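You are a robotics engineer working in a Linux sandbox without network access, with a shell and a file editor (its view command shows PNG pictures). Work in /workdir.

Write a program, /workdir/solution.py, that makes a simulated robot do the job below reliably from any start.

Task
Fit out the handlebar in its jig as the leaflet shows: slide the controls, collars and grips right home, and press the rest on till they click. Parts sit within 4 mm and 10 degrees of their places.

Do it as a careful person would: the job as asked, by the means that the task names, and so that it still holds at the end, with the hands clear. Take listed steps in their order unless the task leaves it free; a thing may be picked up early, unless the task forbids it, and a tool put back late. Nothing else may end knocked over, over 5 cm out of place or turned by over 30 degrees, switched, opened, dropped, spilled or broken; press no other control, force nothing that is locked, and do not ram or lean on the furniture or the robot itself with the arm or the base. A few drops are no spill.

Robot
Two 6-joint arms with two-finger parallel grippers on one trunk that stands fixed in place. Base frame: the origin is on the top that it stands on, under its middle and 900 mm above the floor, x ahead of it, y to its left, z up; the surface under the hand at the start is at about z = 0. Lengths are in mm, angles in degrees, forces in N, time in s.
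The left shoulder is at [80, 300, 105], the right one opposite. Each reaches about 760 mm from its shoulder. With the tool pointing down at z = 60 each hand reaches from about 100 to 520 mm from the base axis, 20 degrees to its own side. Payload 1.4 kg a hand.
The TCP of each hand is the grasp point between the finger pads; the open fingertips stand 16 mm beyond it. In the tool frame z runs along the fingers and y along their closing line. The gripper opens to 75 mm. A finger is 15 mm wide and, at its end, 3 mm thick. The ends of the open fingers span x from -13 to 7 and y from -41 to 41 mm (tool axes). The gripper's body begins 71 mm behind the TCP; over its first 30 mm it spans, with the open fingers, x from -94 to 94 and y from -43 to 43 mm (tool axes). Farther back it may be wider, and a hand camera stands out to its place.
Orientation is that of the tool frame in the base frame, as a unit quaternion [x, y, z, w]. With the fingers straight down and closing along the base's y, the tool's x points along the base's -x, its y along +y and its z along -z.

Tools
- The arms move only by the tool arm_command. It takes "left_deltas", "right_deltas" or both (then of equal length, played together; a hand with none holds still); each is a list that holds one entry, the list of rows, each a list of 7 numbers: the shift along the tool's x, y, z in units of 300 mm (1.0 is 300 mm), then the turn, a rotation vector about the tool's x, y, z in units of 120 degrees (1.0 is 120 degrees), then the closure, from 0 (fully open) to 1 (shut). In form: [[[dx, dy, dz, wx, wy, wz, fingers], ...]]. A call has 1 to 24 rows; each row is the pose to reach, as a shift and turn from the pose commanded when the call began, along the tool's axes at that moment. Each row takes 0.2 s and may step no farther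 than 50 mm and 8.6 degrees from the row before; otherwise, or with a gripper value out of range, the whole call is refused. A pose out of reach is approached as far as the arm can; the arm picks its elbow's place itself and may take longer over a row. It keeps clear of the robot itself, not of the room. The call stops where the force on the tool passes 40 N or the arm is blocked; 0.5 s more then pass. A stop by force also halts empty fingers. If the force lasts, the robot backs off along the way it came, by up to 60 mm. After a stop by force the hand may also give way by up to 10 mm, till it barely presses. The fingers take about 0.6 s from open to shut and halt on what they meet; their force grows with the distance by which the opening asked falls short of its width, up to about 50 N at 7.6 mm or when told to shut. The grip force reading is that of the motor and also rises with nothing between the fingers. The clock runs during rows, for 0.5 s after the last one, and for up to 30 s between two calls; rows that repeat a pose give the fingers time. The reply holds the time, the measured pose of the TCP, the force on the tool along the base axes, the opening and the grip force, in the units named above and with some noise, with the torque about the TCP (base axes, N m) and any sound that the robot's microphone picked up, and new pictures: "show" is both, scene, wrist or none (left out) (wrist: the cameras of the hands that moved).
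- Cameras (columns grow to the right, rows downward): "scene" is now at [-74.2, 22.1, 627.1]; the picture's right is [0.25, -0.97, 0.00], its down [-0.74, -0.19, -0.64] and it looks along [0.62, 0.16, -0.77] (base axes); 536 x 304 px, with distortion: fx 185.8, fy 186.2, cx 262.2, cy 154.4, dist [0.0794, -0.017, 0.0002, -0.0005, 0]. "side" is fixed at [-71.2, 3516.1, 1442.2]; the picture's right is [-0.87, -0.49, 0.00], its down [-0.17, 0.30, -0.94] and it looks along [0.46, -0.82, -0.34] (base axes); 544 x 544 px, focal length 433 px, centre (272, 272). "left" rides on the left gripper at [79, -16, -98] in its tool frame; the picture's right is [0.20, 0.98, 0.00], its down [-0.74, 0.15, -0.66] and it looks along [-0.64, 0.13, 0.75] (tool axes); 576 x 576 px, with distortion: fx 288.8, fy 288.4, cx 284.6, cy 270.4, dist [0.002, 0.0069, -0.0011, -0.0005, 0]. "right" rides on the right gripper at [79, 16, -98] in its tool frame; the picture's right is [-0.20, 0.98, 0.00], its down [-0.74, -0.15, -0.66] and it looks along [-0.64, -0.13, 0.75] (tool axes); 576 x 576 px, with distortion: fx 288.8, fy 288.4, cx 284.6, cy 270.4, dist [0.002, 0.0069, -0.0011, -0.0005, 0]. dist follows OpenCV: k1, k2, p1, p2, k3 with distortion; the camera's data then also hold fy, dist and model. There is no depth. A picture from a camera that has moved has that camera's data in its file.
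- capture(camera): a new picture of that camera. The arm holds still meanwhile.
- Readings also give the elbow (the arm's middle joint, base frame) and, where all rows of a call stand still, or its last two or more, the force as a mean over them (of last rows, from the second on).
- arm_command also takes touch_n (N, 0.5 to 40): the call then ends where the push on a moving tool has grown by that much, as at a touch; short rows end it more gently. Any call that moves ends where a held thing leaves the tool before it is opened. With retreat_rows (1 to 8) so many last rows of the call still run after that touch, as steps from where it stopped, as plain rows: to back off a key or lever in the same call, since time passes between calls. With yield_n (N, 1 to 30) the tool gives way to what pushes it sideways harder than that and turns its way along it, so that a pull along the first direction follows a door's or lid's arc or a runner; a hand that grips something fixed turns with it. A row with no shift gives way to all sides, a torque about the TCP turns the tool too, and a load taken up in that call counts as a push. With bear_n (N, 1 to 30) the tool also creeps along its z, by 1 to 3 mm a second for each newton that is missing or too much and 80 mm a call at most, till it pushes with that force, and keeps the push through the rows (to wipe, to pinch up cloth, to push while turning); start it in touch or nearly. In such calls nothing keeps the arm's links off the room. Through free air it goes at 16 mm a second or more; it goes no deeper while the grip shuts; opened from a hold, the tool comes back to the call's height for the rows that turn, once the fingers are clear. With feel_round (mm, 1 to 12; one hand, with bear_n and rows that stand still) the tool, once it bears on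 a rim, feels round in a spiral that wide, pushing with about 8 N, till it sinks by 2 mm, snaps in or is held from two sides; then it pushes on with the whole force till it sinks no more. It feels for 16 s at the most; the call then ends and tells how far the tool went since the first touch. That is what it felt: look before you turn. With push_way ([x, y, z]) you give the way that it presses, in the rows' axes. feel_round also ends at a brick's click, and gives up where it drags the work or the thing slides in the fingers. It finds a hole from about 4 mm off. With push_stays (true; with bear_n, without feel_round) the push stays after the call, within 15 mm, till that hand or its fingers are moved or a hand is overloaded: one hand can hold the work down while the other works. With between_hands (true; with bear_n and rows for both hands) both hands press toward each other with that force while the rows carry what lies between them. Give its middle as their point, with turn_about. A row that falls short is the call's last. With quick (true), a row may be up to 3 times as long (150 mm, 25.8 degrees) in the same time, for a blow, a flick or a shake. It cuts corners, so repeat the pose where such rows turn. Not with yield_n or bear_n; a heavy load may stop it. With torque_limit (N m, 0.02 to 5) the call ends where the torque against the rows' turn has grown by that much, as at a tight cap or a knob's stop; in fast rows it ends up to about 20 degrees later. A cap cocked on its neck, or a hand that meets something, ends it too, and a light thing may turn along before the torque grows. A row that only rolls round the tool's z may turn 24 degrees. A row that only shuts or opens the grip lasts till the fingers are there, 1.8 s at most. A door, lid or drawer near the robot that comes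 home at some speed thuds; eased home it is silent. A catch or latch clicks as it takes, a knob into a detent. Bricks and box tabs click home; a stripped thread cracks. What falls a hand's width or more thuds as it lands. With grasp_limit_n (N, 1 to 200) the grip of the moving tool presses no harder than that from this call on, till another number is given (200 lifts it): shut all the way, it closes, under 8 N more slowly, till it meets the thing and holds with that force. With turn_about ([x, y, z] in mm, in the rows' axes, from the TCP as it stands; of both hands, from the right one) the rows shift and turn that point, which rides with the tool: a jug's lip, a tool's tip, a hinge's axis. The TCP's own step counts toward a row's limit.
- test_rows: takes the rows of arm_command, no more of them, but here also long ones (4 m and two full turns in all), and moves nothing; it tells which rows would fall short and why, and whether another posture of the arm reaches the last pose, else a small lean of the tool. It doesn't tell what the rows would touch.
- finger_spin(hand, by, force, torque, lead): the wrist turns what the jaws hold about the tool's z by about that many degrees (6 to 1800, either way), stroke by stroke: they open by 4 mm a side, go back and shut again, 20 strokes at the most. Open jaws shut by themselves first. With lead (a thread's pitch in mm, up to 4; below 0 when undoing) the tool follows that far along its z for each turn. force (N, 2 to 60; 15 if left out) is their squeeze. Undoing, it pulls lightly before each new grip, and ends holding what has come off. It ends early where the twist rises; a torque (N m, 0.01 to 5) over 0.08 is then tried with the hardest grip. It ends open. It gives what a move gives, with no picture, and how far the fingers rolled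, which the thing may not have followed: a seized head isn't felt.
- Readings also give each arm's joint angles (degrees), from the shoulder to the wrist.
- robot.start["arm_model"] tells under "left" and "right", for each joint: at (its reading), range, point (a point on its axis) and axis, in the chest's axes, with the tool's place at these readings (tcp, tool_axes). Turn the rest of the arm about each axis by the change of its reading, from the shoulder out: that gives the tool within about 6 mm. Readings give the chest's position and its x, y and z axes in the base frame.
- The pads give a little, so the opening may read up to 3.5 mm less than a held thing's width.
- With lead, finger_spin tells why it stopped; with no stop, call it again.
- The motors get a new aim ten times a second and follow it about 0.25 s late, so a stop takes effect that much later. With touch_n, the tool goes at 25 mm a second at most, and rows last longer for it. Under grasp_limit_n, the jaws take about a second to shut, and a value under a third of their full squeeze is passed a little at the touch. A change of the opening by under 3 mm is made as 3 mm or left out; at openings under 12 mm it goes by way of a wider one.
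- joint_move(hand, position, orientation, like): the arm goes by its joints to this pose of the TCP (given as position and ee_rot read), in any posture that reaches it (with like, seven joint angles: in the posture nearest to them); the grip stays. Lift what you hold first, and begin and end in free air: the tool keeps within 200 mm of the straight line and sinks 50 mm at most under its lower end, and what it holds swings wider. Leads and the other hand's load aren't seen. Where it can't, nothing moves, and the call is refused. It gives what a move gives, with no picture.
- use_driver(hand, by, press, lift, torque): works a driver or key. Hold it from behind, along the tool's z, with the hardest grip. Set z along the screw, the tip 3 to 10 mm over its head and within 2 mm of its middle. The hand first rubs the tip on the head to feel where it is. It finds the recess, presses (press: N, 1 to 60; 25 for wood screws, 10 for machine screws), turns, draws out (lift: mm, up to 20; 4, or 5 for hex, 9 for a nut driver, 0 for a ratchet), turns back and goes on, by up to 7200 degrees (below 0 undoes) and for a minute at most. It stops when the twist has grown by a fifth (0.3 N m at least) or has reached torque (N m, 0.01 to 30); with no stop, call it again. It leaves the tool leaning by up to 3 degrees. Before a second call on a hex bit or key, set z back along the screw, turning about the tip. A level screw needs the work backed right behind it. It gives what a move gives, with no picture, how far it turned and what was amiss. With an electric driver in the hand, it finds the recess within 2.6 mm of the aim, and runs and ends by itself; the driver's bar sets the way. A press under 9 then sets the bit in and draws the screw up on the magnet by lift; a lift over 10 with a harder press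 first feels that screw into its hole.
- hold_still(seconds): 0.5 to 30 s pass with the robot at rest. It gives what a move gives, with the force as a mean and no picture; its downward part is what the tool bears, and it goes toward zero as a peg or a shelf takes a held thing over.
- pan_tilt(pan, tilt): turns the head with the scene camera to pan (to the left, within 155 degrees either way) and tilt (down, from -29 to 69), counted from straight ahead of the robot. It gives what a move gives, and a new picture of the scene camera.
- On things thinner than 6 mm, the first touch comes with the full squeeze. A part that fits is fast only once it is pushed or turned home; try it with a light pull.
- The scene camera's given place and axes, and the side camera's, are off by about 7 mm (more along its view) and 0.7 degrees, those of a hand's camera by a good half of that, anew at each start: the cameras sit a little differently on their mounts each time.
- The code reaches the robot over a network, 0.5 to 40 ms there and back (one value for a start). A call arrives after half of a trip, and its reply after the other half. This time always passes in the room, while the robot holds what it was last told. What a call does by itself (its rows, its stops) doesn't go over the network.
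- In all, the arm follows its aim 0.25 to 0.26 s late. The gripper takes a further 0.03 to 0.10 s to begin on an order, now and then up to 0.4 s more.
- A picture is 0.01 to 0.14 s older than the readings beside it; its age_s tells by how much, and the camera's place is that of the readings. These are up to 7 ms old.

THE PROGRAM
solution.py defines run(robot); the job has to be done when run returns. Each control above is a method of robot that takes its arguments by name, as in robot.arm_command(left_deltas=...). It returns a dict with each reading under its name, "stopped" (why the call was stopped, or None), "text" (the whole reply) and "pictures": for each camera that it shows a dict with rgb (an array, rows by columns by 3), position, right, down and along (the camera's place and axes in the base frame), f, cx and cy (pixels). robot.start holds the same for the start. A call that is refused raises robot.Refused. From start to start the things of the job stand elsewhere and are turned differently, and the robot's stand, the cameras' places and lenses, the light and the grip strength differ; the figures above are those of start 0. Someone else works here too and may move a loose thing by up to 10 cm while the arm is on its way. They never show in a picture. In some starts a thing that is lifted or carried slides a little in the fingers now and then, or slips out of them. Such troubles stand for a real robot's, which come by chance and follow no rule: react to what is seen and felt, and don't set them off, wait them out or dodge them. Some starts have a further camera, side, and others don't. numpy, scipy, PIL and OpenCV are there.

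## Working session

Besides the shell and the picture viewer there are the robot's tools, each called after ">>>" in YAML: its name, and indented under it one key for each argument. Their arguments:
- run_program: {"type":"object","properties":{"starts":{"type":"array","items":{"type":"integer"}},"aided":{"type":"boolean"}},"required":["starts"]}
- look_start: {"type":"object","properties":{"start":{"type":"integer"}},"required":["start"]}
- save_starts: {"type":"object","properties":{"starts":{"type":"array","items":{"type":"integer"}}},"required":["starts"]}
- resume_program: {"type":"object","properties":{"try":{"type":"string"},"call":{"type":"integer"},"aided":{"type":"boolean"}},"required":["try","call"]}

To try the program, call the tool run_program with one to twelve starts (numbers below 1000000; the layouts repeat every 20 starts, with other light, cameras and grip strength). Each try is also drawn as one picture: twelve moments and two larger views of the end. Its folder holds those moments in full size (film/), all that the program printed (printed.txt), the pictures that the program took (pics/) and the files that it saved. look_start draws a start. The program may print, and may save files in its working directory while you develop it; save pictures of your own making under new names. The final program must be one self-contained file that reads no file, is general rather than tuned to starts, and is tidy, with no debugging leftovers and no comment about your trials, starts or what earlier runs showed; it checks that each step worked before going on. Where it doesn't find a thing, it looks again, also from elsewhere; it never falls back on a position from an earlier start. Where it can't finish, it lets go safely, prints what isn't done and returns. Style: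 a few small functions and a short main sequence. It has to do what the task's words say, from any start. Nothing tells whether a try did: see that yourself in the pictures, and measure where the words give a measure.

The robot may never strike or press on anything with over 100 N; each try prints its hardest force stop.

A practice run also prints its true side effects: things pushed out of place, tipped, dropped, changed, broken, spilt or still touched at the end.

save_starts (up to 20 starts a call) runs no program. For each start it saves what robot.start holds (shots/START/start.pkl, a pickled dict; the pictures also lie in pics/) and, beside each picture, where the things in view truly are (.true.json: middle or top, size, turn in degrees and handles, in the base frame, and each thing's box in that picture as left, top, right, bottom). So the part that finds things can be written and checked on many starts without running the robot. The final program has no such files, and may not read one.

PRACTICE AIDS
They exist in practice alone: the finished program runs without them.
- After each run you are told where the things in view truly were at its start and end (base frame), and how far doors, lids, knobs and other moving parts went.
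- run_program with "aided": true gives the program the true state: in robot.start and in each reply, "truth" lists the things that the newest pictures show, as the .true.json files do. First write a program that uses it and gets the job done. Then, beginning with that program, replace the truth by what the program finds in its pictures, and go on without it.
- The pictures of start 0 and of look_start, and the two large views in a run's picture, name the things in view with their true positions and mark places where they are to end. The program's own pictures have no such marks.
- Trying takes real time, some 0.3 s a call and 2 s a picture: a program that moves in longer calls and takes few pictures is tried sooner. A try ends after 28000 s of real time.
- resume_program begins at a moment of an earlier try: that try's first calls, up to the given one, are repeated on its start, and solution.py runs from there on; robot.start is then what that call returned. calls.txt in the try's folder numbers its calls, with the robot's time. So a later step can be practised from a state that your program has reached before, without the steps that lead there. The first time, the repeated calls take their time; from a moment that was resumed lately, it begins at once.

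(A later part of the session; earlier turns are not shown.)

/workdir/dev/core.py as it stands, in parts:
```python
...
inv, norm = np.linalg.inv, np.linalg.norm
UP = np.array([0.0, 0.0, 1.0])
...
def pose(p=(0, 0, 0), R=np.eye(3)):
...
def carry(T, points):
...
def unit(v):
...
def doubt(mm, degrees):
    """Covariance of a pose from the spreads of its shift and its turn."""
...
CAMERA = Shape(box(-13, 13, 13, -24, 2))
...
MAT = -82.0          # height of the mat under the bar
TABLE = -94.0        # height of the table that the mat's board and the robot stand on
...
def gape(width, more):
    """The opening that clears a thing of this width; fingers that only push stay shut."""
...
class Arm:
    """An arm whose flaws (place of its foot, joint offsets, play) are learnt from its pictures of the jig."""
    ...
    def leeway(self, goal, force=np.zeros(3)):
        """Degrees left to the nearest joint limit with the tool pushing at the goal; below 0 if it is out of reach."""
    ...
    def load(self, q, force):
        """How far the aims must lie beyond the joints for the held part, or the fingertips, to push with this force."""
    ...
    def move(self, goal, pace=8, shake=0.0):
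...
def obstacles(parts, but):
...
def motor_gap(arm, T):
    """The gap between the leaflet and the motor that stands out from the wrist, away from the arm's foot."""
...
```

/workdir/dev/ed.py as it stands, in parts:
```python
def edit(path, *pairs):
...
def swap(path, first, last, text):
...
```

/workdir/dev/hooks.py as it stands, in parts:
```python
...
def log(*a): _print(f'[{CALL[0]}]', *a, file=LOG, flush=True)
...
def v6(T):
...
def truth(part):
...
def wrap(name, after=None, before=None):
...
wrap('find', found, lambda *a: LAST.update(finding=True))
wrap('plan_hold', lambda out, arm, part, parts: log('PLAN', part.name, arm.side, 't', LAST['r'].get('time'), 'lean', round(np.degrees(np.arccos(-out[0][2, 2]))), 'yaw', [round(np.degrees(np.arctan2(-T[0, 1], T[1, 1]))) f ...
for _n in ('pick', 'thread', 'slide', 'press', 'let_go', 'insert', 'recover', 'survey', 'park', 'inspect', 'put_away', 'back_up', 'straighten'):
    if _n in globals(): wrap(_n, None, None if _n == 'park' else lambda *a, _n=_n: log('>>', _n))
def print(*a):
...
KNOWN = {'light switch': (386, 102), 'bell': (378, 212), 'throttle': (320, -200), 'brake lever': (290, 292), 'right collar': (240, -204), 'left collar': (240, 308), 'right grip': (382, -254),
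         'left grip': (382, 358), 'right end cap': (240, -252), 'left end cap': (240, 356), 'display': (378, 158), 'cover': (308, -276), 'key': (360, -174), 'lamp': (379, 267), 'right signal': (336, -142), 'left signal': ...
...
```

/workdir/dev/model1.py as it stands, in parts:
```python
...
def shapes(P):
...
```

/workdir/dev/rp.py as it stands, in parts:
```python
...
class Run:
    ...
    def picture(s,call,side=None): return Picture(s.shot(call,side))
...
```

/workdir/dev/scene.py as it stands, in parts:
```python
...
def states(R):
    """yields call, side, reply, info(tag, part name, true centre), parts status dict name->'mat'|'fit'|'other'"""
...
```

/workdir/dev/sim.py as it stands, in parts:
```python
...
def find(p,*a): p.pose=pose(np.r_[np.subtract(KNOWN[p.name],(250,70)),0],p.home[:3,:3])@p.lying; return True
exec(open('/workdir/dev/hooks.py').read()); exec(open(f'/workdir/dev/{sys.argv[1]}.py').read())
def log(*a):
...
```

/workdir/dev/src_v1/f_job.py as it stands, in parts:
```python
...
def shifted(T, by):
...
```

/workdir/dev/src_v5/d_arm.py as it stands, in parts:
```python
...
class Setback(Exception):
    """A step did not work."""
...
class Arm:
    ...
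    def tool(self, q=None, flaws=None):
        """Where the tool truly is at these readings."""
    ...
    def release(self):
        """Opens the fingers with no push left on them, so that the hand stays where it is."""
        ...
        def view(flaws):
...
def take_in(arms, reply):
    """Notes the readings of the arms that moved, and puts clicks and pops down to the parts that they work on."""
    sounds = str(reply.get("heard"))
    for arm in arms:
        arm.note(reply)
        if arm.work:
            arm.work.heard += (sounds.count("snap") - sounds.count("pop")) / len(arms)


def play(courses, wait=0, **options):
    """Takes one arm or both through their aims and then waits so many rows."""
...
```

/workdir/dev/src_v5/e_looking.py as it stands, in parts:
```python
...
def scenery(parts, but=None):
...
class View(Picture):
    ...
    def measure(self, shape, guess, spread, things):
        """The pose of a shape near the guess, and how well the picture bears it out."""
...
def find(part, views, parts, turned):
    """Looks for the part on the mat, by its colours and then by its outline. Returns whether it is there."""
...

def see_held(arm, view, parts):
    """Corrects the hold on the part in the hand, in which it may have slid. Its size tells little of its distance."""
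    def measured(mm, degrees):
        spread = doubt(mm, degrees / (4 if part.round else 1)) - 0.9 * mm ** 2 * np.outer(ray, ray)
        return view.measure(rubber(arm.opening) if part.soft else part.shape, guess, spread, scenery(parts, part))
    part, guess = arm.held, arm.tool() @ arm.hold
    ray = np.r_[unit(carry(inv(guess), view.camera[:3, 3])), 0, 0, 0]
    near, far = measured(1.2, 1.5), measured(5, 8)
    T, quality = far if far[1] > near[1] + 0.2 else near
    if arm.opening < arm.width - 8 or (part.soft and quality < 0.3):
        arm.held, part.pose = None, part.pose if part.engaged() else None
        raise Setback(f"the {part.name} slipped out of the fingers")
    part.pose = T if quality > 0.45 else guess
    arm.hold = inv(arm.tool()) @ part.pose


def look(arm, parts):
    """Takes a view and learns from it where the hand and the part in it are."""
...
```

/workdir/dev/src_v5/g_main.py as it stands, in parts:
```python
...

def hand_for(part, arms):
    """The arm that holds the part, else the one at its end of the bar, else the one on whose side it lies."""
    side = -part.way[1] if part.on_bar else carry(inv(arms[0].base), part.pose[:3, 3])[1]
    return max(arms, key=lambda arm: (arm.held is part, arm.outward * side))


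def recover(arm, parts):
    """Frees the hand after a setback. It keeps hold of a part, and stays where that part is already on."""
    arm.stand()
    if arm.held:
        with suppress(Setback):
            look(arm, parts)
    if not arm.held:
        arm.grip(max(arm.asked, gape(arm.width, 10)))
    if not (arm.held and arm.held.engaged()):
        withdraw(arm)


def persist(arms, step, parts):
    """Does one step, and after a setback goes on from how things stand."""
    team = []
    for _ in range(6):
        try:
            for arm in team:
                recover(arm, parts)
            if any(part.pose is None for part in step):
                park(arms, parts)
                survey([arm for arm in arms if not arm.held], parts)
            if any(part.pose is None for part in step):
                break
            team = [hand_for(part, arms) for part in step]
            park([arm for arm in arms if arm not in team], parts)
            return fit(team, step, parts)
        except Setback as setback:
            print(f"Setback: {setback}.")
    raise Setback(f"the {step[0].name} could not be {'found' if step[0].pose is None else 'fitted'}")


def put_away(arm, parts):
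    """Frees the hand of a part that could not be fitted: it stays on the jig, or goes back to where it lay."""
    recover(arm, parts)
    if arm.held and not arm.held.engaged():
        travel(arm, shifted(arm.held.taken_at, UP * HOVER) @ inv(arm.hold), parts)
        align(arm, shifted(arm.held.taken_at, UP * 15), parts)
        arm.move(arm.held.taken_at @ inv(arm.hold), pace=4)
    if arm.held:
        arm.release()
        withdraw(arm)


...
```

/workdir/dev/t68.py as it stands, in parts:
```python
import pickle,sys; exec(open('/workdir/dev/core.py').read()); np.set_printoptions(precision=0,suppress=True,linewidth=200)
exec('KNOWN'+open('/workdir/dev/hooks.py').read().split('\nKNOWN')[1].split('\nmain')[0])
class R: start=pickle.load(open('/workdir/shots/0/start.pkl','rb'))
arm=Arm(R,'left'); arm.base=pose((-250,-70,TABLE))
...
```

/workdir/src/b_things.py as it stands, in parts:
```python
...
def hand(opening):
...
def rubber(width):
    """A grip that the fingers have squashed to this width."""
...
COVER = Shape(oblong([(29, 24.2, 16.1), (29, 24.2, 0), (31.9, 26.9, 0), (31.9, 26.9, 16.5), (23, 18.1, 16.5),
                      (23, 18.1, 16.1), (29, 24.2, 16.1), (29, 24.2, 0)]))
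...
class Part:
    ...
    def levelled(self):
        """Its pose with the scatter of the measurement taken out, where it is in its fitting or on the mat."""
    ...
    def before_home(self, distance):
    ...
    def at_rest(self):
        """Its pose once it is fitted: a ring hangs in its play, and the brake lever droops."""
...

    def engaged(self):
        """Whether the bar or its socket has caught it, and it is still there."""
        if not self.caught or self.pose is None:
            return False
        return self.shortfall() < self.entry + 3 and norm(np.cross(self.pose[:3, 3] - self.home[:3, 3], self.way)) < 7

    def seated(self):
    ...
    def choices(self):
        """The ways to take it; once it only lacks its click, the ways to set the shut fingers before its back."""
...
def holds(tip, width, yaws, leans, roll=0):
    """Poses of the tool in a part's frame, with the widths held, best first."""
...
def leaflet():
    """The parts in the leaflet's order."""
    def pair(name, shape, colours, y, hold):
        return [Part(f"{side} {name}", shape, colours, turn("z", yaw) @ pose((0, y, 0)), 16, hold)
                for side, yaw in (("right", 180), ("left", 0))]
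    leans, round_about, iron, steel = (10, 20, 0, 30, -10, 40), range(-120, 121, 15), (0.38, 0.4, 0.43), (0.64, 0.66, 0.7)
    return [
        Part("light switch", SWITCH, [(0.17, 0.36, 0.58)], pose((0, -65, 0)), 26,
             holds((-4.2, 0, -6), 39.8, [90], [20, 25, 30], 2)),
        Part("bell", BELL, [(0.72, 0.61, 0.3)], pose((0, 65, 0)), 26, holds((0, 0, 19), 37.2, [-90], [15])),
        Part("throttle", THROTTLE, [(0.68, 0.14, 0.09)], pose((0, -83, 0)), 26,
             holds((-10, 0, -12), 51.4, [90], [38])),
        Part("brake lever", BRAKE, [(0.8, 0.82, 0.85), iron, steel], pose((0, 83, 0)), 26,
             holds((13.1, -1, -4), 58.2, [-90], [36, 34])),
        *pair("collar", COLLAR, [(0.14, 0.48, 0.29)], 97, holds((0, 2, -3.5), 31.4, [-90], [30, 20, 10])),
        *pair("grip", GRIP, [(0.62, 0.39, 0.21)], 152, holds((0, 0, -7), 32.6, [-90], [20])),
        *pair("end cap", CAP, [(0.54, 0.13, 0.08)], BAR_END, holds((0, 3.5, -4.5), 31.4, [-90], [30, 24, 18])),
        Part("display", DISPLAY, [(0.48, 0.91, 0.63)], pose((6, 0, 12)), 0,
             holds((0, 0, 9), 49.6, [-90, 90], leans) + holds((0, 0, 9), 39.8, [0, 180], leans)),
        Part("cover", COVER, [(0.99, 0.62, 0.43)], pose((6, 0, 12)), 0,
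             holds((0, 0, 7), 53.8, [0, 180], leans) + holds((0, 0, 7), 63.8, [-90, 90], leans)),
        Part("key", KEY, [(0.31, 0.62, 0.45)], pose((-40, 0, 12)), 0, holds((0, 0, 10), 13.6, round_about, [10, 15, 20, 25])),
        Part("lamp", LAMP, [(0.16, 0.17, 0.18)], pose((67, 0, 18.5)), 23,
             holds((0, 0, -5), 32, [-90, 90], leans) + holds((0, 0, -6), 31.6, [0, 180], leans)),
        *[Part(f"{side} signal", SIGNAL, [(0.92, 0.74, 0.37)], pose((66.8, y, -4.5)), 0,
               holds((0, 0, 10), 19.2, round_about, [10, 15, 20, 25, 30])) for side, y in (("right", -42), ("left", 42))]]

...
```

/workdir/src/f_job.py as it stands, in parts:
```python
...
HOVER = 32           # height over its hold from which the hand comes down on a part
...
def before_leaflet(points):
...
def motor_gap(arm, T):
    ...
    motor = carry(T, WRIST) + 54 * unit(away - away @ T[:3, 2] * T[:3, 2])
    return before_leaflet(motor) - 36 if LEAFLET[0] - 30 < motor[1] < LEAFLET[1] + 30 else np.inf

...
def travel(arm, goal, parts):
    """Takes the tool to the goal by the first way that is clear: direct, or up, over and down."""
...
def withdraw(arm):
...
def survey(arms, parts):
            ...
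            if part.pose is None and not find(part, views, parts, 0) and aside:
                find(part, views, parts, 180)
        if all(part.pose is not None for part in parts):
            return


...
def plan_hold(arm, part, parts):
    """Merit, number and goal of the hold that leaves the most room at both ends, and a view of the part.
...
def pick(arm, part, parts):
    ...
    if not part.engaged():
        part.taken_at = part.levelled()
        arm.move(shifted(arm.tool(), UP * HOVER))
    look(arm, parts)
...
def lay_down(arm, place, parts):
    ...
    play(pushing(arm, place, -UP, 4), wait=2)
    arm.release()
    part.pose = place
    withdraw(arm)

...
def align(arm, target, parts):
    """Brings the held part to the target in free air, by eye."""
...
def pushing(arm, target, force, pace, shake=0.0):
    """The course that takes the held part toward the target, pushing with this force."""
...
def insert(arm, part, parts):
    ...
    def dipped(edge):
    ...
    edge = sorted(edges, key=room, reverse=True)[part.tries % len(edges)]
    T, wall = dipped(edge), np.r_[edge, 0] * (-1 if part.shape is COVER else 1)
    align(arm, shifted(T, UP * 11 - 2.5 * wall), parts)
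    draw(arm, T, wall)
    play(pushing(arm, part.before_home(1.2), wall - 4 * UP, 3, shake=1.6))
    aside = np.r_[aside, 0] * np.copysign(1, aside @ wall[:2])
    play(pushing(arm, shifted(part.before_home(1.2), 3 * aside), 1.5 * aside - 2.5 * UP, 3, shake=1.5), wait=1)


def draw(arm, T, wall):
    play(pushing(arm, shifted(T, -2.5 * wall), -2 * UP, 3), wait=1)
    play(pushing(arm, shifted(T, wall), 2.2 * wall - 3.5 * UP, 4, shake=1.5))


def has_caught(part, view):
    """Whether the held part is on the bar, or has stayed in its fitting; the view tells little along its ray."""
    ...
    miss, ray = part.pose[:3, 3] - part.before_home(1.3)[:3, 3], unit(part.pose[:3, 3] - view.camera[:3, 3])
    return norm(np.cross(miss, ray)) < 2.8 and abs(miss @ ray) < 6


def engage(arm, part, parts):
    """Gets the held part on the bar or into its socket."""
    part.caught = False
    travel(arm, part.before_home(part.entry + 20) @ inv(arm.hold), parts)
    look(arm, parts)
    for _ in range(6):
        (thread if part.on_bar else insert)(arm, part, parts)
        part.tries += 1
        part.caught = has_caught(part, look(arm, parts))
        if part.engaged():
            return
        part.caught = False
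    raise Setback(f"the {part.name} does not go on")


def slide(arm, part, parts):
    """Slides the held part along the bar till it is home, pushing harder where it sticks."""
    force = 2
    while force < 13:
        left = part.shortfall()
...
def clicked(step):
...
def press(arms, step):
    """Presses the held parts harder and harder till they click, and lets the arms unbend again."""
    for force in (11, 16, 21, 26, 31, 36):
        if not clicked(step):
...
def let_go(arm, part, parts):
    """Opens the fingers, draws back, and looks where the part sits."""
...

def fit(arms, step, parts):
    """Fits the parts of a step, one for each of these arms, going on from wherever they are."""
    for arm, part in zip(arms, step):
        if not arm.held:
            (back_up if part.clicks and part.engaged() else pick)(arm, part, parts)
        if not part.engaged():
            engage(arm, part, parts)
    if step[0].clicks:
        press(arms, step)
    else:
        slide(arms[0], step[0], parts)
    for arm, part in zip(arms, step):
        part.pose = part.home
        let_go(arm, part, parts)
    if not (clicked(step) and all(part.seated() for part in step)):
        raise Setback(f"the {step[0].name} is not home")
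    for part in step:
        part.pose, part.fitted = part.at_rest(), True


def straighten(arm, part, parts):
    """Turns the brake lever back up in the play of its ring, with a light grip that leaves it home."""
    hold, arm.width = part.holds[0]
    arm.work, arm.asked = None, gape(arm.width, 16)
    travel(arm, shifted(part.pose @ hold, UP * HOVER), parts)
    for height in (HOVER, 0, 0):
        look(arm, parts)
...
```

```bash
cd /workdir; cat > dev/t69.py <<'EOF'
# for a part: lean, hold (tcp in the part's frame, truth-corrected height) at the last look before the press, and what came of the press
import re,sys,glob,numpy as np
name=sys.argv[1]
for run in sys.argv[2:]:
  for f in sorted(glob.glob(f'/workdir/runs/{run}_*/log.txt')):
    on=False; out=[]; last=None; first=True
    for l in open(f):
        m=re.match(r'\[(\d+)\] PLAN (.*) (left|right) t \S+ lean (\d+) yaw \[(.*)\] (\S+)',l)
        if m:
            on=name in m[2]
            if on: out.append('|%s L%s%s'%(m[3][0],m[4],'p' if m[6]=='0' else '')); first=True
        if not on: continue
        m=re.match(r'\[(\d+)\] (held|seen) (.*) q (.*) rel \[(.*?)\] tcp \[(.*?)\].* op (\S+)(?: true-est \[(.*)\] yaw (\S+) tilt (\S+))?',l)
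        if m and m[2]=='held':
            t=np.array(m[6].split(),float); last=t
            if first: out.append('h%s'%t.round(0).astype(int)); first=False
        if '>> insert' in l: out.append('i')
        if '>> press' in l and last is not None: out.append('P%.1f'%last[2])
        if 'snap' in l: out.append('SNAP')
        if 'pop' in l: out.append('pop')
        if '>> let_go' in l: out.append('go')
    print(f.split('/')[3][:3],f.split('/')[3][-2:],' '.join(out)[:170])
EOF
python dev/t69.py display 017 019; python dev/t69.py key 019
```

```text
017 32 |l L20 h[ 0  6 28] i P28.4 SNAP go
017 34 |l L20 h[ 0  6 27] i P26.8 SNAP go
017 39 |l L20 h[ 0  6 28] i P28.9 SNAP go
017 40 |l L30 h[ 0  8 23] i P24.0 SNAP go
017 44 |l L20 h[ 0  6 28] i P27.1 SNAP go
017 45 |l L20 h[ 0  6 29] i P28.9 SNAP go
017 46 |l L20 |l L20 |l L20 |l L10 |l L10 |l L10
017 47 
017 48 |l L20 h[ 0  6 27] i P27.2 SNAP go
017 49 |l L30 h[ 0  8 24] i P24.7 SNAP go
017 50 
017 51 |l L20 h[ 0  6 28] i P27.9 SNAP go
019 52 |l L10 |l L10 h[ 0 -1 28] i P27.9 SNAP go
019 53 |l L20 h[ 0  6 27] i i i i i P26.5 SNAP go
019 54 |l L30 h[ 0  7 25] i i i i i i P24.7 SNAP go
019 55 |l L10 |l L10 |l L10 |l L10 |l L10 |l L10 |l L10
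019 56 |l L30 h[ 0  8 25] i i i i P25.5 SNAP go
019 57 |l L0 |l L30 h[ 0  6 19] i i i i i i i i i i i i i i i i i i i i i i i i i i i i i i i P18.7 go
019 58 |l L10 h[ 0  2 30] i i i i P30.9 SNAP go
019 59 |l L20 h[ 0  6 25] i i i i P25.3 SNAP go
019 60 |l L0 |l L30 h[ 0  8 24] i P24.9 SNAP go
019 61 |l L0 |l L0 |l L30
019 62 |l L10 |l L10 |l L20 h[ 0  6 24] i i P24.4 SNAP go
019 63 |l L20 h[ 0  6 25] i i i i i P24.1 SNAP go
019 52 |r L20 h[-6 -1 24] i i i i P25.5 SNAP go
019 53 |r L20 h[-2  4 25] i i i i P26.8 SNAP go
019 54 |r L20 h[-2  3 24] i i i i P23.2 SNAP go
019 55 |r L20 h[-2 -4 24] i i i i P26.2 SNAP go
019 56 |r L10 h[ 0 -2 26] i i i i P25.0 SNAP go
019 57 |r L20 h[-2  4 26] i i SNAP P26.8 go
019 58 |r L10 h[-2  0 26] i i i i P26.0 SNAP go
019 59 |r L15 h[-2 -4 26] |r L20 h[-3 -5 25] i P25.1 SNAP go
019 60 |r L10 h[-1 -1 26] i i i i P27.6 SNAP go
019 61 |r L20 h[-3 -4 26] i SNAP P26.5 go
019 62 |r L15 h[-2 -4 24] i i i i P25.5 SNAP go
019 63 |r L15 h[ 2 -4 26] i i i i P26.8 SNAP go
```

```bash
cd /workdir; cat > dev/t70.py <<'EOF'
# replay the far fit of see_held with other priors: cases where the far fit won
exec(open('/workdir/dev/scene.py').read())
for name in sys.argv[1:]:
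    R=Run(name); L=states(R)
    for c,e in L.items():
        if e['tag']!='held': continue
        F=[f for f in R.fits if f['call']==c and f['group'][0][0] not in('JIG',)]
        if len(F)<2 or F[1]['out'][2]<=F[0]['out'][2]+0.2 or F[0]['group'][0][0] in('GRIP',) or 'key' in e['name'] and '51' in name or 'brake' in e['name'] and c>400: continue
        P=R.picture(c); f=F[1]; g=f['guess']; p=[x for x in leaflet() if x.name==e['name']][0]
        down=np.r_[0,0,1,0,0,0]; o=[]
        for sp in (doubt(4,8*p.spins/(4 if p.round else 1))+36*np.outer(down,down),doubt(3,6*p.spins/(3 if p.round else 1))+49*np.outer(down,down)):
            T,_,q=P.fit(shapes(f['group']),g,sp,shapes(f['others'])); o.append('%s %.2f'%(v6(inv(g)@T).round(1),q))
        print(name[-2:],c,e['name'][:12],'near %.2f'%F[0]['out'][2],'old',v6(inv(g)@f['out'][0]).round(1),'%.2f'%f['out'][2],'d',e['d'],'|',' | '.join(o))
EOF
export OMP_NUM_THREADS=1 OPENBLAS_NUM_THREADS=1; python dev/t70.py $(ls runs | grep -E "^01[79]") | cut -c1-230
```

```text
32 696 left signal near 0.43 old [ 2.7  2.7  7.3 -0.2 -0.   0. ] 0.63 d [  0.4   4.7 -16.4] | [ 0.1 -0.  -0.6  0.  -0.   0. ] 0.75 | [ 0.1 -0.1 -0.5  0.1  0.   0. ] 0.60
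32 702 left signal near 0.45 old [ 1.5  0.9  4.1 -0.2 -0.   0. ] 0.71 d [  1.4   2.9 -18.2] | [ 0.4  0.7  5.  -0.2 -0.1  0. ] 0.65 | [-0.2  0.5  5.2 -0.1 -0.1 -0. ] 0.61
32 710 left signal near 0.22 old [2.6 1.  7.6 0.3 0.2 0. ] 0.50 d [  3.7   0.4 -29.6] | [ 0.  0. -0.  0.  0.  0.] 0.00 | [ 0.  0. -0.  0.  0.  0.] 0.00
34 494 lamp near 0.56 old [-0.3  1.6 -6.5 -2.6  0.3 -0.5] 0.80 d [-2.8 -1.6 -1.4] | [-0.1  0.6 -7.1 -1.5  0.1 -0.2] 0.85 | [-0.1  0.6 -7.2 -1.5  0.2 -0.3] 0.88
39 383 right end ca near 0.50 old [-0.5  0.2 -1.4 -4.6  3.6 -0.9] 0.73 d [ 0.4 -5.6  0.6] | [ 0.2  4.2  0.9  1.  -1.  -0.7] 0.65 | [ 0.1  4.   0.8  1.2 -0.2 -0.6] 0.67
39 540 lamp near 0.45 old [-0.7  1.7 -7.9 -4.2 -1.  -0.4] 0.72 d [ 0.  -1.8 -0.7] | [-0.3  0.2 -8.9 -2.6 -1.1  0.4] 0.82 | [-0.3  0.1 -8.9 -2.3 -1.2  0.3] 0.82
40 127 brake lever near 0.49 old [ 0.1 -0.1  0.1 -0.1  0.4 -0.1] 0.72 d [-0.2 -0.8  2.4] | [ 0.1 -0.1  0.1 -0.1  0.4 -0.1] 0.71 | [ 0.1 -0.1  0.1 -0.1  0.4 -0.1] 0.72
40 129 brake lever near 0.51 old [ 0.1 -0.  -0.2  0.  -0.3  0.1] 0.77 d [0.6 0.8 2.6] | [ 0.  -0.  -0.2  0.  -0.3  0.1] 0.76 | [ 0.  -0.  -0.1  0.  -0.3  0.1] 0.75
44 657 left signal near 0.25 old [-4.   0.2 -2.7 -0.5 -0.3 -0. ] 0.56 d [5.3 4.3 0.7] | [ 1.2 -0.  -0.7  0.1  0.1 -0. ] 0.40 | [-0.1 -2.3  0.3  0.3  0.   0. ] 0.42
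44 659 left signal near 0.28 old [-4.9  2.9 -4.6 -0.4 -0.2  0. ] 0.51 d [11.5  6.3  4.2] | [-6.6 -1.3 -9.8  0.  -0.3 -0. ] 0.47 | [ -6.2  -1.7 -11.5   0.   -0.5  -0. ] 0.44
44 668 left signal near 0.37 old [-2.4  4.9 -4.2 -0.  -0.3 -0. ] 0.59 d [16.9  7.1  7. ] | [-1.3  3.9 -6.2 -0.1 -0.3 -0. ] 0.59 | [-1.2  3.7 -6.4 -0.3 -0.2 -0. ] 0.50
44 670 left signal near 0.34 old [-1.9  4.6 -3.  -0.1 -0.2  0. ] 0.55 d [21.8  7.1  9.8] | [-2.1  4.9 -2.5 -0.  -0.4 -0. ] 0.60 | [-1.6  4.4 -2.9 -0.2 -0.3  0. ] 0.43
44 679 left signal near 0.32 old [-8.8  2.4 -4.4 -0.  -0.4  0.1] 0.75 d [30.1 11.5 18.9] | [0. 0. 0. 0. 0. 0.] 0.00 | [0. 0. 0. 0. 0. 0.] 0.00
45 131 brake lever near 0.38 old [ 0.2 -0.   0.5 -0.4  0.9  0.3] 0.65 d [0.1 0.5 1.5] | [ 0.2 -0.1  0.6 -0.5  1.   0.2] 0.68 | [ 0.1 -1.9 -1.5  7.8 -0.7  4. ] 0.44
46 146 brake lever near 0.44 old [-0.   0.1  0.3 -0.7  0.3 -0.1] 0.67 d [0.8 1.  2.4] | [-0.3 -1.2  0.3 -4.1  1.  -3.2] 0.52 | [-0.   0.1  0.3 -0.7  0.3 -0.1] 0.66
51 295 right end ca near 0.51 old [-0.2  0.5 -1.6 -4.5 -2.  -0.6] 0.72 d [-0.1 -5.1  0.3] | [ 0.   3.9  0.5  2.4  0.4 -1.9] 0.72 | [ 0.1  3.1  0.2  2.6  0.3 -1.1] 0.65
52 323 right signal near 0.63 old [-0.4  1.3 -0.7 -0.2 -0.1  0.1] 0.83 d [ 0.6  1.2 -2.4] | [-0.3  2.1 -1.2  0.2  0.1 -0. ] 0.92 | [-0.3  1.9 -1.1  0.1  0.1 -0. ] 0.89
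53 237 lamp near 0.41 old [ -0.3   4.4 -10.3  -5.8  -0.4   0.8] 0.73 d [ 1.  -3.  -1.5] | [ -0.3  -1.5 -14.2   0.5  -0.8   0.2] 0.92 | [ -0.3  -1.5 -14.2   0.5  -0.8   0.3] 0.91
53 415 left signal near 0.24 old [ 1.1  0.4  2.1  0.  -0.4 -0. ] 0.54 d [ 2.7 -0.4 -1. ] | [ 3.8  1.9 -0.9 -0.1 -0.1  0. ] 0.66 | [ 2.6  1.6 -0.4 -0.3 -0.  -0. ] 0.62
54 427 left signal near 0.61 old [ 0.2  1.1 -0.6 -0.3  0.7  0. ] 0.88 d [ 0.2  1.  -0.3] | [-0.5  1.3 -0.1  0.1 -0.2 -0. ] 0.81 | [-0.4  1.2 -0.1  0.  -0.2 -0. ] 0.81
56 338 right signal near 0.50 old [-0.3  1.  -0.9 -0.4  0.5 -0. ] 0.71 d [ 0.2 -0.6  0.1] | [-0.9  1.1 -0.6  0.1 -0.2  0. ] 0.74 | [-0.8  1.1 -0.6  0.1 -0.2 -0. ] 0.70
56 665 left signal near 0.48 old [ 0.1 -0.4  0.1  0.2 -0.1 -0. ] 0.68 d [-2.3 -2.7  2.6] | [-0.5 -1.7  1.3  0.4 -0.1 -0. ] 0.68 | [-0.5 -1.6  1.2  0.4 -0.1  0. ] 0.69
57 618 right signal near 0.52 old [-0.3 -0.2  0.9  0.6 -0.2  0. ] 0.74 d [-0.6 -2.   0.8] | [-0.9 -2.   2.7  0.6 -0.2  0. ] 0.92 | [-0.8 -1.7  2.4  0.6 -0.2  0. ] 0.92
57 679 left signal near 0.45 old [-0.1  1.6  0.2  0.3 -0.5 -0. ] 0.69 d [-0.6 -0.5 -0.3] | [ 1.5  1.9 -1.3 -0.1  0.3 -0. ] 0.78 | [ 1.2  1.7 -1.1 -0.2  0.3 -0. ] 0.79
57 698 left signal near 0.63 old [ 0.1  0.7 -0.8 -0.5  0.5  0. ] 0.83 d [-2.7  1.1  1.1] | [ 0.5  0.5 -0.8 -0.1 -0.3 -0. ] 0.64 | [ 0.2  0.5 -0.7 -0.2 -0.3  0. ] 0.66
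58 441 left signal near 0.35 old [-1.1  2.8 -0.3 -0.   0.3  0. ] 0.61 d [-0.3 -3.9  0.6] | [ 1.3  0.5 -0.5  0.3 -0.3 -0. ] 0.82 | [ 1.3  0.5 -0.5  0.2 -0.4  0. ] 0.84
59 430 left signal near 0.44 old [ 0.6  1.3 -0.6 -0.5  1.1 -0. ] 0.84 d [ 1.3  0.1 -0.9] | [ 0.7  1.2 -0.4  0.1 -0.1  0. ] 0.73 | [ 0.5  1.1 -0.3 -0.1  0.  -0. ] 0.69
61 336 right signal near 0.43 old [ 0.2  0.5 -0.9 -0.6  0.4 -0. ] 0.68 d [-0.3  0.3  0.5] | [ 0.5  0.8 -1.  -0.1 -0.   0. ] 0.76 | [ 0.4  0.8 -0.9 -0.1 -0.  -0. ] 0.73
62 315 right signal near 0.62 old [ 0.1 -1.2 -0.1  0.4 -0.3  0. ] 0.82 d [ 0.  -1.6  0.2] | [-0.6 -3.5  2.2  0.6 -0.  -0. ] 0.95 | [-0.5 -2.8  1.5  0.7  0.   0. ] 0.94
```

```bash
cd /workdir; cat > /tmp/e3.py <<'EOF'
exec(open('/workdir/dev/ed.py').read())
B='/workdir/src/b_things.py'
edit(B,('''             holds((0, 0, 9), 49.6, [-90, 90], leans) + holds((0, 0, 9), 39.8, [0, 180], leans)),''',
'''             holds((0, 0, 10.3), 49.6, [-90, 90], leans) + holds((0, 0, 10.3), 39.8, [0, 180], leans)),'''),
('''    leans, round_about, iron, steel = (10, 20, 0, 30, -10, 40), range(-120, 121, 15), (0.38, 0.4, 0.43), (0.64, 0.66, 0.7)''',
'''    leans, round_about = (10, 15, 20, 25, 30, 0), range(-120, 121, 15)
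    iron, steel = (0.38, 0.4, 0.43), (0.64, 0.66, 0.7)'''),
('holds((0, 0, 10), 13.6, round_about, [10, 15, 20, 25])','holds((0, 0, 10), 13.6, round_about, leans[:4])'),
('holds((0, 0, 10), 19.2, round_about, [10, 15, 20, 25, 30]))','holds((0, 0, 10), 19.2, round_about, leans[:5]))'))
E='/workdir/src/e_looking.py'
swap(E,'def see_held','    T, quality = far if','''def see_held(arm, view, parts):
    """Corrects the hold on the part in the hand. Its size tells little of its distance, and it may have slid down."""
    def measured(mm, degrees, way, more):
        spread = doubt(mm, degrees * part.spins / (4 if part.round else 1)) + more * np.pad(np.outer(way, way), (0, 3))
        return view.measure(rubber(arm.opening) if part.soft else part.shape, guess, spread, scenery(parts, part))
    part, guess = arm.held, arm.tool() @ arm.hold
    near, far = measured(1.2, 1.5, unit(carry(inv(guess), view.camera[:3, 3])), -1.2), measured(3.5, 7, guess[2, :3], 40)
''')
D='/workdir/src/d_arm.py'
edit(D,('''            arm.work.heard += (sounds.count("snap") - sounds.count("pop")) / len(arms)''',
'''            arm.work.heard = max(arm.work.heard + (sounds.count("snap") - sounds.count("pop")) / len(arms), 0)'''))
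F='/workdir/src/f_job.py'
edit(F,('return before_leaflet(motor) - 36 if','return before_leaflet(motor) - 33 if'),
('''                find(part, views, parts, 180)
''','''                find(part, views, parts, 180)
            if part.pose is not None and part.found_at is None:
                part.found_at = part.levelled()
'''),
('''    T, wall = dipped(edge), np.r_[edge, 0] * (-1 if part.shape is COVER else 1)
    align(arm, shifted(T, UP * 11 - 2.5 * wall), parts)
    draw(arm, T, wall)
''','''    T, wall = dipped(edge), np.r_[edge, 0] * (-1 if part.shape is COVER else 1)
    short = shifted(T, -wall * (3.5 if part.round else 2.5))
    align(arm, shifted(short, UP * 11), parts)
    play(pushing(arm, shifted(short, -1.5 * UP), 0 * UP, 3), wait=1)
    play(pushing(arm, shifted(T, wall), 2.2 * wall - 2.2 * UP, 4, shake=1.5))
'''),
('''def draw(arm, T, wall):
    play(pushing(arm, shifted(T, -2.5 * wall), -2 * UP, 3), wait=1)
    play(pushing(arm, shifted(T, wall), 2.2 * wall - 3.5 * UP, 4, shake=1.5))


''',''),
('''    return norm(np.cross(miss, ray)) < 2.8 and abs(miss @ ray) < 6
''','''    return norm(np.cross(miss, ray)) < 2.8 and abs(miss @ ray) < 6 and miss[2] < 2.6
'''),
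('for force in (11, 16, 21, 26, 31, 36):','for force in (11, 16, 21, 26, 31, 36, 42):'),
)
swap(F,'def engage','def slide','''def engage(arm, part, parts):
    """Gets the held part on the bar or into its socket. If that fails, a part that needs no cradle is laid down again."""
    part.caught = False
    travel(arm, part.before_home(part.entry + 20) @ inv(arm.hold), parts)
    look(arm, parts)
    for _ in range(4):
        (thread if part.on_bar else insert)(arm, part, parts)
        part.tries += 1
        part.caught = has_caught(part, look(arm, parts))
        if part.engaged():
            return
        part.caught = False
    if not part.cradled:
        withdraw(arm)
        lay_down(arm, part.taken_at, parts)
    raise Setback(f"the {part.name} does not go on")


''')
swap(F,'def fit(','def straighten','''def fit(arms, step, parts):
    """Fits the parts of a step, one for each of these arms, going on from wherever they are."""
    for arm, part in zip(arms, step):
        if not arm.held:
            (back_up if part.clicks and part.engaged() else pick)(arm, part, parts)
        if not part.engaged():
            engage(arm, part, parts)
    if part.clicks:
        press(arms, step)
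    else:
        slide(arm, part, parts)
    if not (clicked(step) or part.on_bar):
        part.presses += 1
        part.caught = bool(arm.held) and part.presses % 3 == 2 and has_caught(part, look(arm, parts))
        if arm.held and not part.caught:
            raise Setback(f"the {part.name} does not click")
    for arm, part in zip(arms, step):
        part.pose = part.home
        let_go(arm, part, parts)
    if not (clicked(step) and all(part.seated() for part in step)):
        raise Setback(f"the {step[0].name} is not home")
    for part in step:
        part.pose, part.fitted = part.at_rest(), True


''')
swap(F,'def hand_for','def recover','''def hand_for(part, arms, parts):
    """The arm at the part's end of the bar; for the other parts the arm that holds it, or that can take it best."""
    if part.on_bar:
        return max(arms, key=lambda arm: arm.outward * part.home[1, 3])
    return max(arms, key=lambda arm: np.inf if arm.held is part else plan_hold(arm, part, parts)[0])


''')
edit(F,('team = [hand_for(part, arms) for part in step]','team = [hand_for(part, arms, parts) for part in step]'),('''    team = []
    for _ in range(6):''','''    team = []
    for _ in range(10):'''))
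swap(F,'    if arm.held and not arm.held.engaged():\n        travel(arm, shifted(arm.held.taken_at',"        arm.release()\n        withdraw(arm)\n","""    if arm.held and not arm.held.engaged():
        lay_down(arm, arm.held.taken_at, parts)
    if arm.held:
""")
EOF
python /tmp/e3.py; sed -n '/^def fit/,$p' src/f_job.py | tail -50; head -30 src/g_main.py
```

```text
def fit(arms, step, parts):
    """Fits the parts of a step, one for each of these arms, going on from wherever they are."""
    for arm, part in zip(arms, step):
        if not arm.held:
            (back_up if part.clicks and part.engaged() else pick)(arm, part, parts)
        if not part.engaged():
            engage(arm, part, parts)
    if part.clicks:
        press(arms, step)
    else:
        slide(arm, part, parts)
    if not (clicked(step) or part.on_bar):
        part.presses += 1
        part.caught = bool(arm.held) and part.presses % 3 == 2 and has_caught(part, look(arm, parts))
        if arm.held and not part.caught:
            raise Setback(f"the {part.name} does not click")
    for arm, part in zip(arms, step):
        part.pose = part.home
        let_go(arm, part, parts)
    if not (clicked(step) and all(part.seated() for part in step)):
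        raise Setback(f"the {step[0].name} is not home")
    for part in step:
        part.pose, part.fitted = part.at_rest(), True


def straighten(arm, part, parts):
    """Turns the brake lever back up in the play of its ring, with a light grip that leaves it home."""
    hold, arm.width = part.holds[0]
    arm.work, arm.asked = None, gape(arm.width, 16)
    travel(arm, shifted(part.pose @ hold, UP * HOVER), parts)
    for height in (HOVER, 0, 0):
        look(arm, parts)
        arm.move(shifted(part.pose @ hold, UP * height), pace=6)
    arm.grip(0, newtons=7)
    play({arm: arm.course(arm.way_to(turn("y", -5) @ arm.tool()), 1, np.array([-2, 0, -1]), shake=1.2)}, wait=1)
    arm.release()
    withdraw(arm)


# ---------------------------------------------------------------- the job

def hand_for(part, arms):
    """The arm that holds the part, else the one at its end of the bar, else the one on whose side it lies."""
    side = -part.way[1] if part.on_bar else carry(inv(arms[0].base), part.pose[:3, 3])[1]
    return max(arms, key=lambda arm: (arm.held is part, arm.outward * side))


def recover(arm, parts):
    """Frees the hand after a setback. It keeps hold of a part, and stays where that part is already on."""
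    arm.stand()
    if arm.held:
        with suppress(Setback):
            look(arm, parts)
    if not arm.held:
        arm.grip(max(arm.asked, gape(arm.width, 10)))
    if not (arm.held and arm.held.engaged()):
        withdraw(arm)


def persist(arms, step, parts):
    """Does one step, and after a setback goes on from how things stand."""
    team = []
    for _ in range(6):
        try:
            for arm in team:
                recover(arm, parts)
            if any(part.pose is None for part in step):Traceback (most recent call last):
  File "/tmp/e3.py", line 94, in <module>
    swap(F,'def hand_for','def recover','''def hand_for(part, arms, parts):
    ~~~~^^^^^^^^^^^^^^^^^^^^^^^^^^^^^^^^^^^^^^^^^^^^^^^^^^^^^^^^^^^^^^^^^^^
        """The arm at the part's end of the bar; for the other parts the arm that holds it, or that can take it best."""
        ^^^^^^^^^^^^^^^^^^^^^^^^^^^^^^^^^^^^^^^^^^^^^^^^^^^^^^^^^^^^^^^^^^^^^^^^^^^^^^^^^^^^^^^^^^^^^^^^^^^^^^^^^^^^^^^^
    ...<4 lines>...
    
    
    ''')
    ^^^^
  File "<string>", line 8, in swap
ValueError: substring not found
```

```bash
cd /workdir; cat > /tmp/e4.py <<'EOF'
exec(open('/workdir/dev/ed.py').read())
F='/workdir/src/f_job.py'
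edit(F,('part.presses % 3 == 2 and','part.presses > 1 and'),('''    if not part.cradled:
        withdraw(arm)''','''    if not (part.cradled or part.presses):
        withdraw(arm)'''),
('''        part.taken_at = part.levelled()
''','''        part.taken_at = part.taken_at if part.presses else part.levelled()
'''))
F='/workdir/src/g_main.py'
swap(F,'def hand_for','def recover','''def hand_for(part, arms, parts):
    """The arm at the part's end of the bar; for the other parts the arm that holds it, or that can take it best."""
    if part.on_bar:
        return max(arms, key=lambda arm: arm.outward * part.home[1, 3])
    return max(arms, key=lambda arm: np.inf if arm.held is part else plan_hold(arm, part, parts)[0])


''')
edit(F,('team = [hand_for(part, arms) for part in step]','team = [hand_for(part, arms, parts) for part in step]'),('''    team = []
    for _ in range(6):''','''    team = []
    for _ in range(10):'''),
('''        travel(arm, shifted(arm.held.taken_at, UP * HOVER) @ inv(arm.hold), parts)
        align(arm, shifted(arm.held.taken_at, UP * 15), parts)
        arm.move(arm.held.taken_at @ inv(arm.hold), pace=4)
''','''        lay_down(arm, arm.held.taken_at, parts)
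'''))
edit('/workdir/dev/hooks.py',("""wrap('plan_hold', lambda out, arm, part, parts: log('PLAN', part.name, arm.side, 't', LAST['r'].get('time'), 'lean', round(np.degrees(np.arccos(-out[0][2, 2]))), 'yaw', [round(np.degrees(np.arctan2(-T[0, 1], T[1, 1]))) for T in (part.pose @ out[0], out[2] @ out[0])], out[1]))""",
"""def planned(out, arm, part, parts):
    if not LAST.pop('reach', 0) or not out[0]: return
    hold, w = part.choices()[out[1]]
    log('PLAN', part.name, arm.side, 't', LAST['r'].get('time'), 'lean', round(np.degrees(np.arccos(-hold[2, 2]))), 'yaw', [round(np.degrees(np.arctan2(-T[0, 1], T[1, 1]))) for T in (part.pose @ hold, out[2] @ hold)], w, 'merit %.2f' % out[0], '' if out[2] is part.home else 'RELAY')
wrap('plan_hold', planned); wrap('reach_for', None, lambda *a: LAST.update(reach=1))
def tried(c, part, view):
    miss, ray = part.pose[:3, 3] - part.before_home(1.3)[:3, 3], unit(part.pose[:3, 3] - view.camera[:3, 3]); side = unit(np.cross(ray, UP))
    if not part.on_bar: log('TRY', part.name, '|', 0, int(c), part.tries, part.heard, '%.1f %.1f %.1f' % (miss @ ray, miss @ side, miss @ np.cross(side, ray)), '| [0. 0.]', truth(part), 'z', part.pose[2, 3].round(1))
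wrap('has_caught', tried)"""),
("'back_up', 'straighten'):","'back_up', 'straighten', 'lay_down'):"))
EOF
python /tmp/e4.py; ./mk.sh full; export OMP_NUM_THREADS=1 OPENBLAS_NUM_THREADS=1; python dev/sim.py full 0 & python dev/sim.py full 0 -p > /tmp/p.txt; wait; tail -32 /tmp/p.txt
```

```text
t41 n24 PLAN light switch right t None lean 20 yaw [90, 90] 39.8 merit 0.09 
t89 n50 PLAN bell left t None lean 15 yaw [-90, -90] 37.2 merit 0.55 
t134 n76 PLAN throttle right t None lean 38 yaw [90, 90] 51.4 merit 0.66 
t177 n101 PLAN brake lever left t None lean 36 yaw [-90, -90] 58.2 merit 0.00 
t221 n126 PLAN right collar right t None lean 20 yaw [90, 90] 31.4 merit 0.41 
t261 n150 PLAN left collar left t None lean 30 yaw [-90, -90] 31.4 merit 0.05 
t300 n174 PLAN right grip right t None lean 20 yaw [90, 90] 32.6 merit 0.56 
t341 n197 PLAN left grip left t None lean 20 yaw [-90, -90] 32.6 merit 0.56 
t378 n219 PLAN right end cap right t None lean 30 yaw [90, 90] 31.4 merit 1.50 
t403 n232 PLAN left end cap left t None lean 18 yaw [-90, -90] 31.4 merit 0.16 
t465 n268 PLAN display left t None lean 25 yaw [-90, -90] 49.6 merit 0.67 
t519 n295 PLAN cover right t None lean 20 yaw [0, 0] 53.8 merit 0.63 
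t570 n321 PLAN key right t None lean 25 yaw [15, 15] 13.6 merit 0.57 
t629 n350 PLAN lamp left t None lean 20 yaw [-90, -90] 32 merit 0.50 
t682 n377 PLAN right signal right t None lean 10 yaw [75, 75] 19.2 merit 1.34 
t739 n405 PLAN left signal left t None lean 30 yaw [-75, -75] 19.2 merit 0.96 
All parts are fitted.
sim s 824.8000000000001 calls 448 cpu 27.330158233642578
t41 n24 PLAN light switch right t None lean 20 yaw [90, 90] 39.8 merit 0.09 
t89 n50 PLAN bell left t None lean 15 yaw [-90, -90] 37.2 merit 0.55 
t134 n76 PLAN throttle right t None lean 38 yaw [90, 90] 51.4 merit 0.66 
t177 n101 PLAN brake lever left t None lean 36 yaw [-90, -90] 58.2 merit 0.00 
t221 n126 PLAN right collar right t None lean 20 yaw [90, 90] 31.4 merit 0.41 
t261 n150 PLAN left collar left t None lean 30 yaw [-90, -90] 31.4 merit 0.05 
t300 n174 PLAN right grip right t None lean 20 yaw [90, 90] 32.6 merit 0.56 
t341 n197 PLAN left grip left t None lean 20 yaw [-90, -90] 32.6 merit 0.56 
t378 n219 PLAN right end cap right t None lean 30 yaw [90, 90] 31.4 merit 1.50 
t403 n232 PLAN left end cap left t None lean 18 yaw [-90, -90] 31.4 merit 0.16 
t476 n275 PLAN right end cap right t None lean 33 yaw [0, 0] 0 merit 0.83 
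t486 n280 PLAN left end cap left t None lean 33 yaw [0, 0] 0 merit 0.81 
t533 n308 PLAN display left t None lean 25 yaw [-90, -90] 49.6 merit 0.67 
t634 n361 PLAN display left t None lean 10 yaw [-60, -60] 0 merit 1.10 
t660 n378 PLAN cover right t None lean 20 yaw [0, 0] 53.8 merit 0.63 
t764 n432 PLAN cover left t None lean 15 yaw [0, 0] 0 merit 0.77 
t791 n449 PLAN key right t None lean 25 yaw [15, 15] 13.6 merit 0.57 
t895 n504 PLAN key right t None lean 15 yaw [60, 60] 0 merit 0.84 
t926 n521 PLAN lamp left t None lean 20 yaw [-90, -90] 32 merit 0.50 
t1026 n574 PLAN lamp left t None lean 15 yaw [-60, -60] 0 merit 1.01 
t1052 n591 PLAN right signal right t None lean 10 yaw [75, 75] 19.2 merit 1.34 
   AT LIMIT [118.5  75.5  44.5   0.   86.8  95.8] [0. 0. 0.]
   AT LIMIT [118.5  75.5  44.5   0.   86.8  95.8] [0. 0. 0.]
   AT LIMIT [118.5  75.5  44.5   0.   86.8  95.8] [0. 0. 0.]
t1174 n653 PLAN right signal left t None lean 15 yaw [-60, -60] 0 merit 1.10 
t1202 n669 PLAN left signal left t None lean 30 yaw [-75, -75] 19.2 merit 0.96 
t1309 n725 PLAN left signal left t None lean 10 yaw [-60, -60] 0 merit 1.21 
All parts are fitted.
sim s 1358.6000000000001 calls 754 cpu 40.5535728931427
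```

```bash
cd /workdir; cat > dev/t71.py <<'EOF'
# what limits the room for each bar part's holds
import pickle,sys; exec(open('/workdir/dev/core.py').read()); np.set_printoptions(precision=0,suppress=True,linewidth=200)
exec('KNOWN'+open('/workdir/dev/hooks.py').read().split('\nKNOWN')[1].split('\nmain')[0])
class R: start=pickle.load(open('/workdir/shots/0/start.pkl','rb'))
arms={s:Arm(R,s) for s in('left','right')}
for a in arms.values(): a.base=pose((-250,-70,TABLE))
def lim(arm,T,op,tree):
    P=np.concatenate([carry(A,s.skin) for s,A in hand(op)+[(CAMERA,arm.mount)]]); W=carry(T,P); d,i=tree.query(W); d=d-3*(P[:,2]<-60); k=d.argmin()
    return '%.1f tool%s at%s mat%.0f leaf%.0f mot%.0f lee%.0f'%(d[k],P[k],tree.data[i[k]]+(250,70,94),W[:,2].min()-MAT,before_leaflet(W).min(),min(motor_gap(arm,T),99),arm.leeway(T))
for k in map(int,sys.argv[1:]):
    parts=leaflet()
    for i,p in enumerate(parts): p.pose=p.at_rest() if i<k else pose(np.r_[np.subtract(KNOWN[p.name],(250,70)),0],p.home[:3,:3])@p.lying
    part=parts[k]; tree=obstacles(parts,part); arm=arms['left' if part.home[1,3]>0 else 'right']
    for hold,w in part.holds:
        print(part.name,round(np.degrees(np.arccos(-hold[2,2]))),'PICK',lim(arm,part.pose@hold,gape(w,16),tree),'\n      HOME',lim(arm,part.home@hold,gape(w,8),tree),'lee28 %.0f'%arm.leeway(part.home@hold,part.way*28))
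EOF
python dev/t71.py 0 3 5 9
```

```text
light switch 20 PICK 2.2 tool[  6.  51. -46.] at[331.  76.  89.] mat19 leaf4 mot14 lee19 
      HOME 5.2 tool[ -9. -24.  12.] at[265.  14.  94.] mat75 leaf155 mot99 lee32 lee28 32
light switch 25 PICK 0.9 tool[  6.  51. -47.] at[332.  70.  88.] mat18 leaf4 mot12 lee29 
      HOME 5.5 tool[ -9. -24.  12.] at[265.  14.  94.] mat74 leaf155 mot99 lee37 lee28 37
light switch 30 PICK 0.4 tool[  4.  52. -48.] at[332.  67.  88.] mat18 leaf3 mot10 lee37 
      HOME 5.9 tool[ -7. -24.  14.] at[265.  14.  94.] mat74 leaf154 mot99 lee43 lee28 43
brake lever 36 PICK 0.4 tool[-45. -49. -29.] at[254. 280.  97.] mat20 leaf75 mot99 lee10 
      HOME 4.5 tool[-17. -33.   3.] at[233. 143. 112.] mat76 leaf130 mot99 lee32 lee28 29
brake lever 34 PICK 0.6 tool[-45. -45. -29.] at[258. 278.  97.] mat20 leaf75 mot99 lee12 
      HOME 4.2 tool[-19. -34.   1.] at[233. 143. 112.] mat76 leaf130 mot99 lee31 lee28 31
left collar 30 PICK 13.2 tool[-55.  26. -39.] at[260. 278.  98.] mat11 leaf150 mot99 lee6 
      HOME 3.3 tool[-7. 21. 14.] at[270. 160.  94.] mat77 leaf156 mot99 lee27 lee28 27
left collar 20 PICK 5.4 tool[-53.  26. -37.] at[261. 278.  94.] mat12 leaf151 mot99 lee18 
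      HOME 2.0 tool[-7. 21. 14.] at[270. 160.  94.] mat78 leaf158 mot99 lee25 lee28 25
left collar 10 PICK 3.0 tool[-44.  10. -62.] at[250. 278. 103.] mat12 leaf152 mot99 lee28 
      HOME 1.2 tool[-7. 21. 14.] at[270. 160.  94.] mat78 leaf159 mot99 lee21 lee28 21
left end cap 30 PICK 48.5 tool[-94.   9. -62.] at[250. 280. 102.] mat10 leaf150 mot99 lee-5 
      HOME 6.8 tool[ -7. -20.  14.] at[234. 272.  95.] mat76 leaf156 mot99 lee9 lee28 2
left end cap 24 PICK 36.8 tool[-94.   9. -62.] at[250. 280. 102.] mat11 leaf151 mot99 lee-1 
      HOME 5.9 tool[-11.  20.   9.] at[265. 272.  99.] mat77 leaf157 mot99 lee12 lee28 8
left end cap 18 PICK 24.7 tool[-94.   9. -62.] at[250. 272. 110.] mat11 leaf151 mot99 lee5 
      HOME 5.1 tool[-11.  20.   9.] at[265. 272.  99.] mat77 leaf158 mot99 lee13 lee28 13
```

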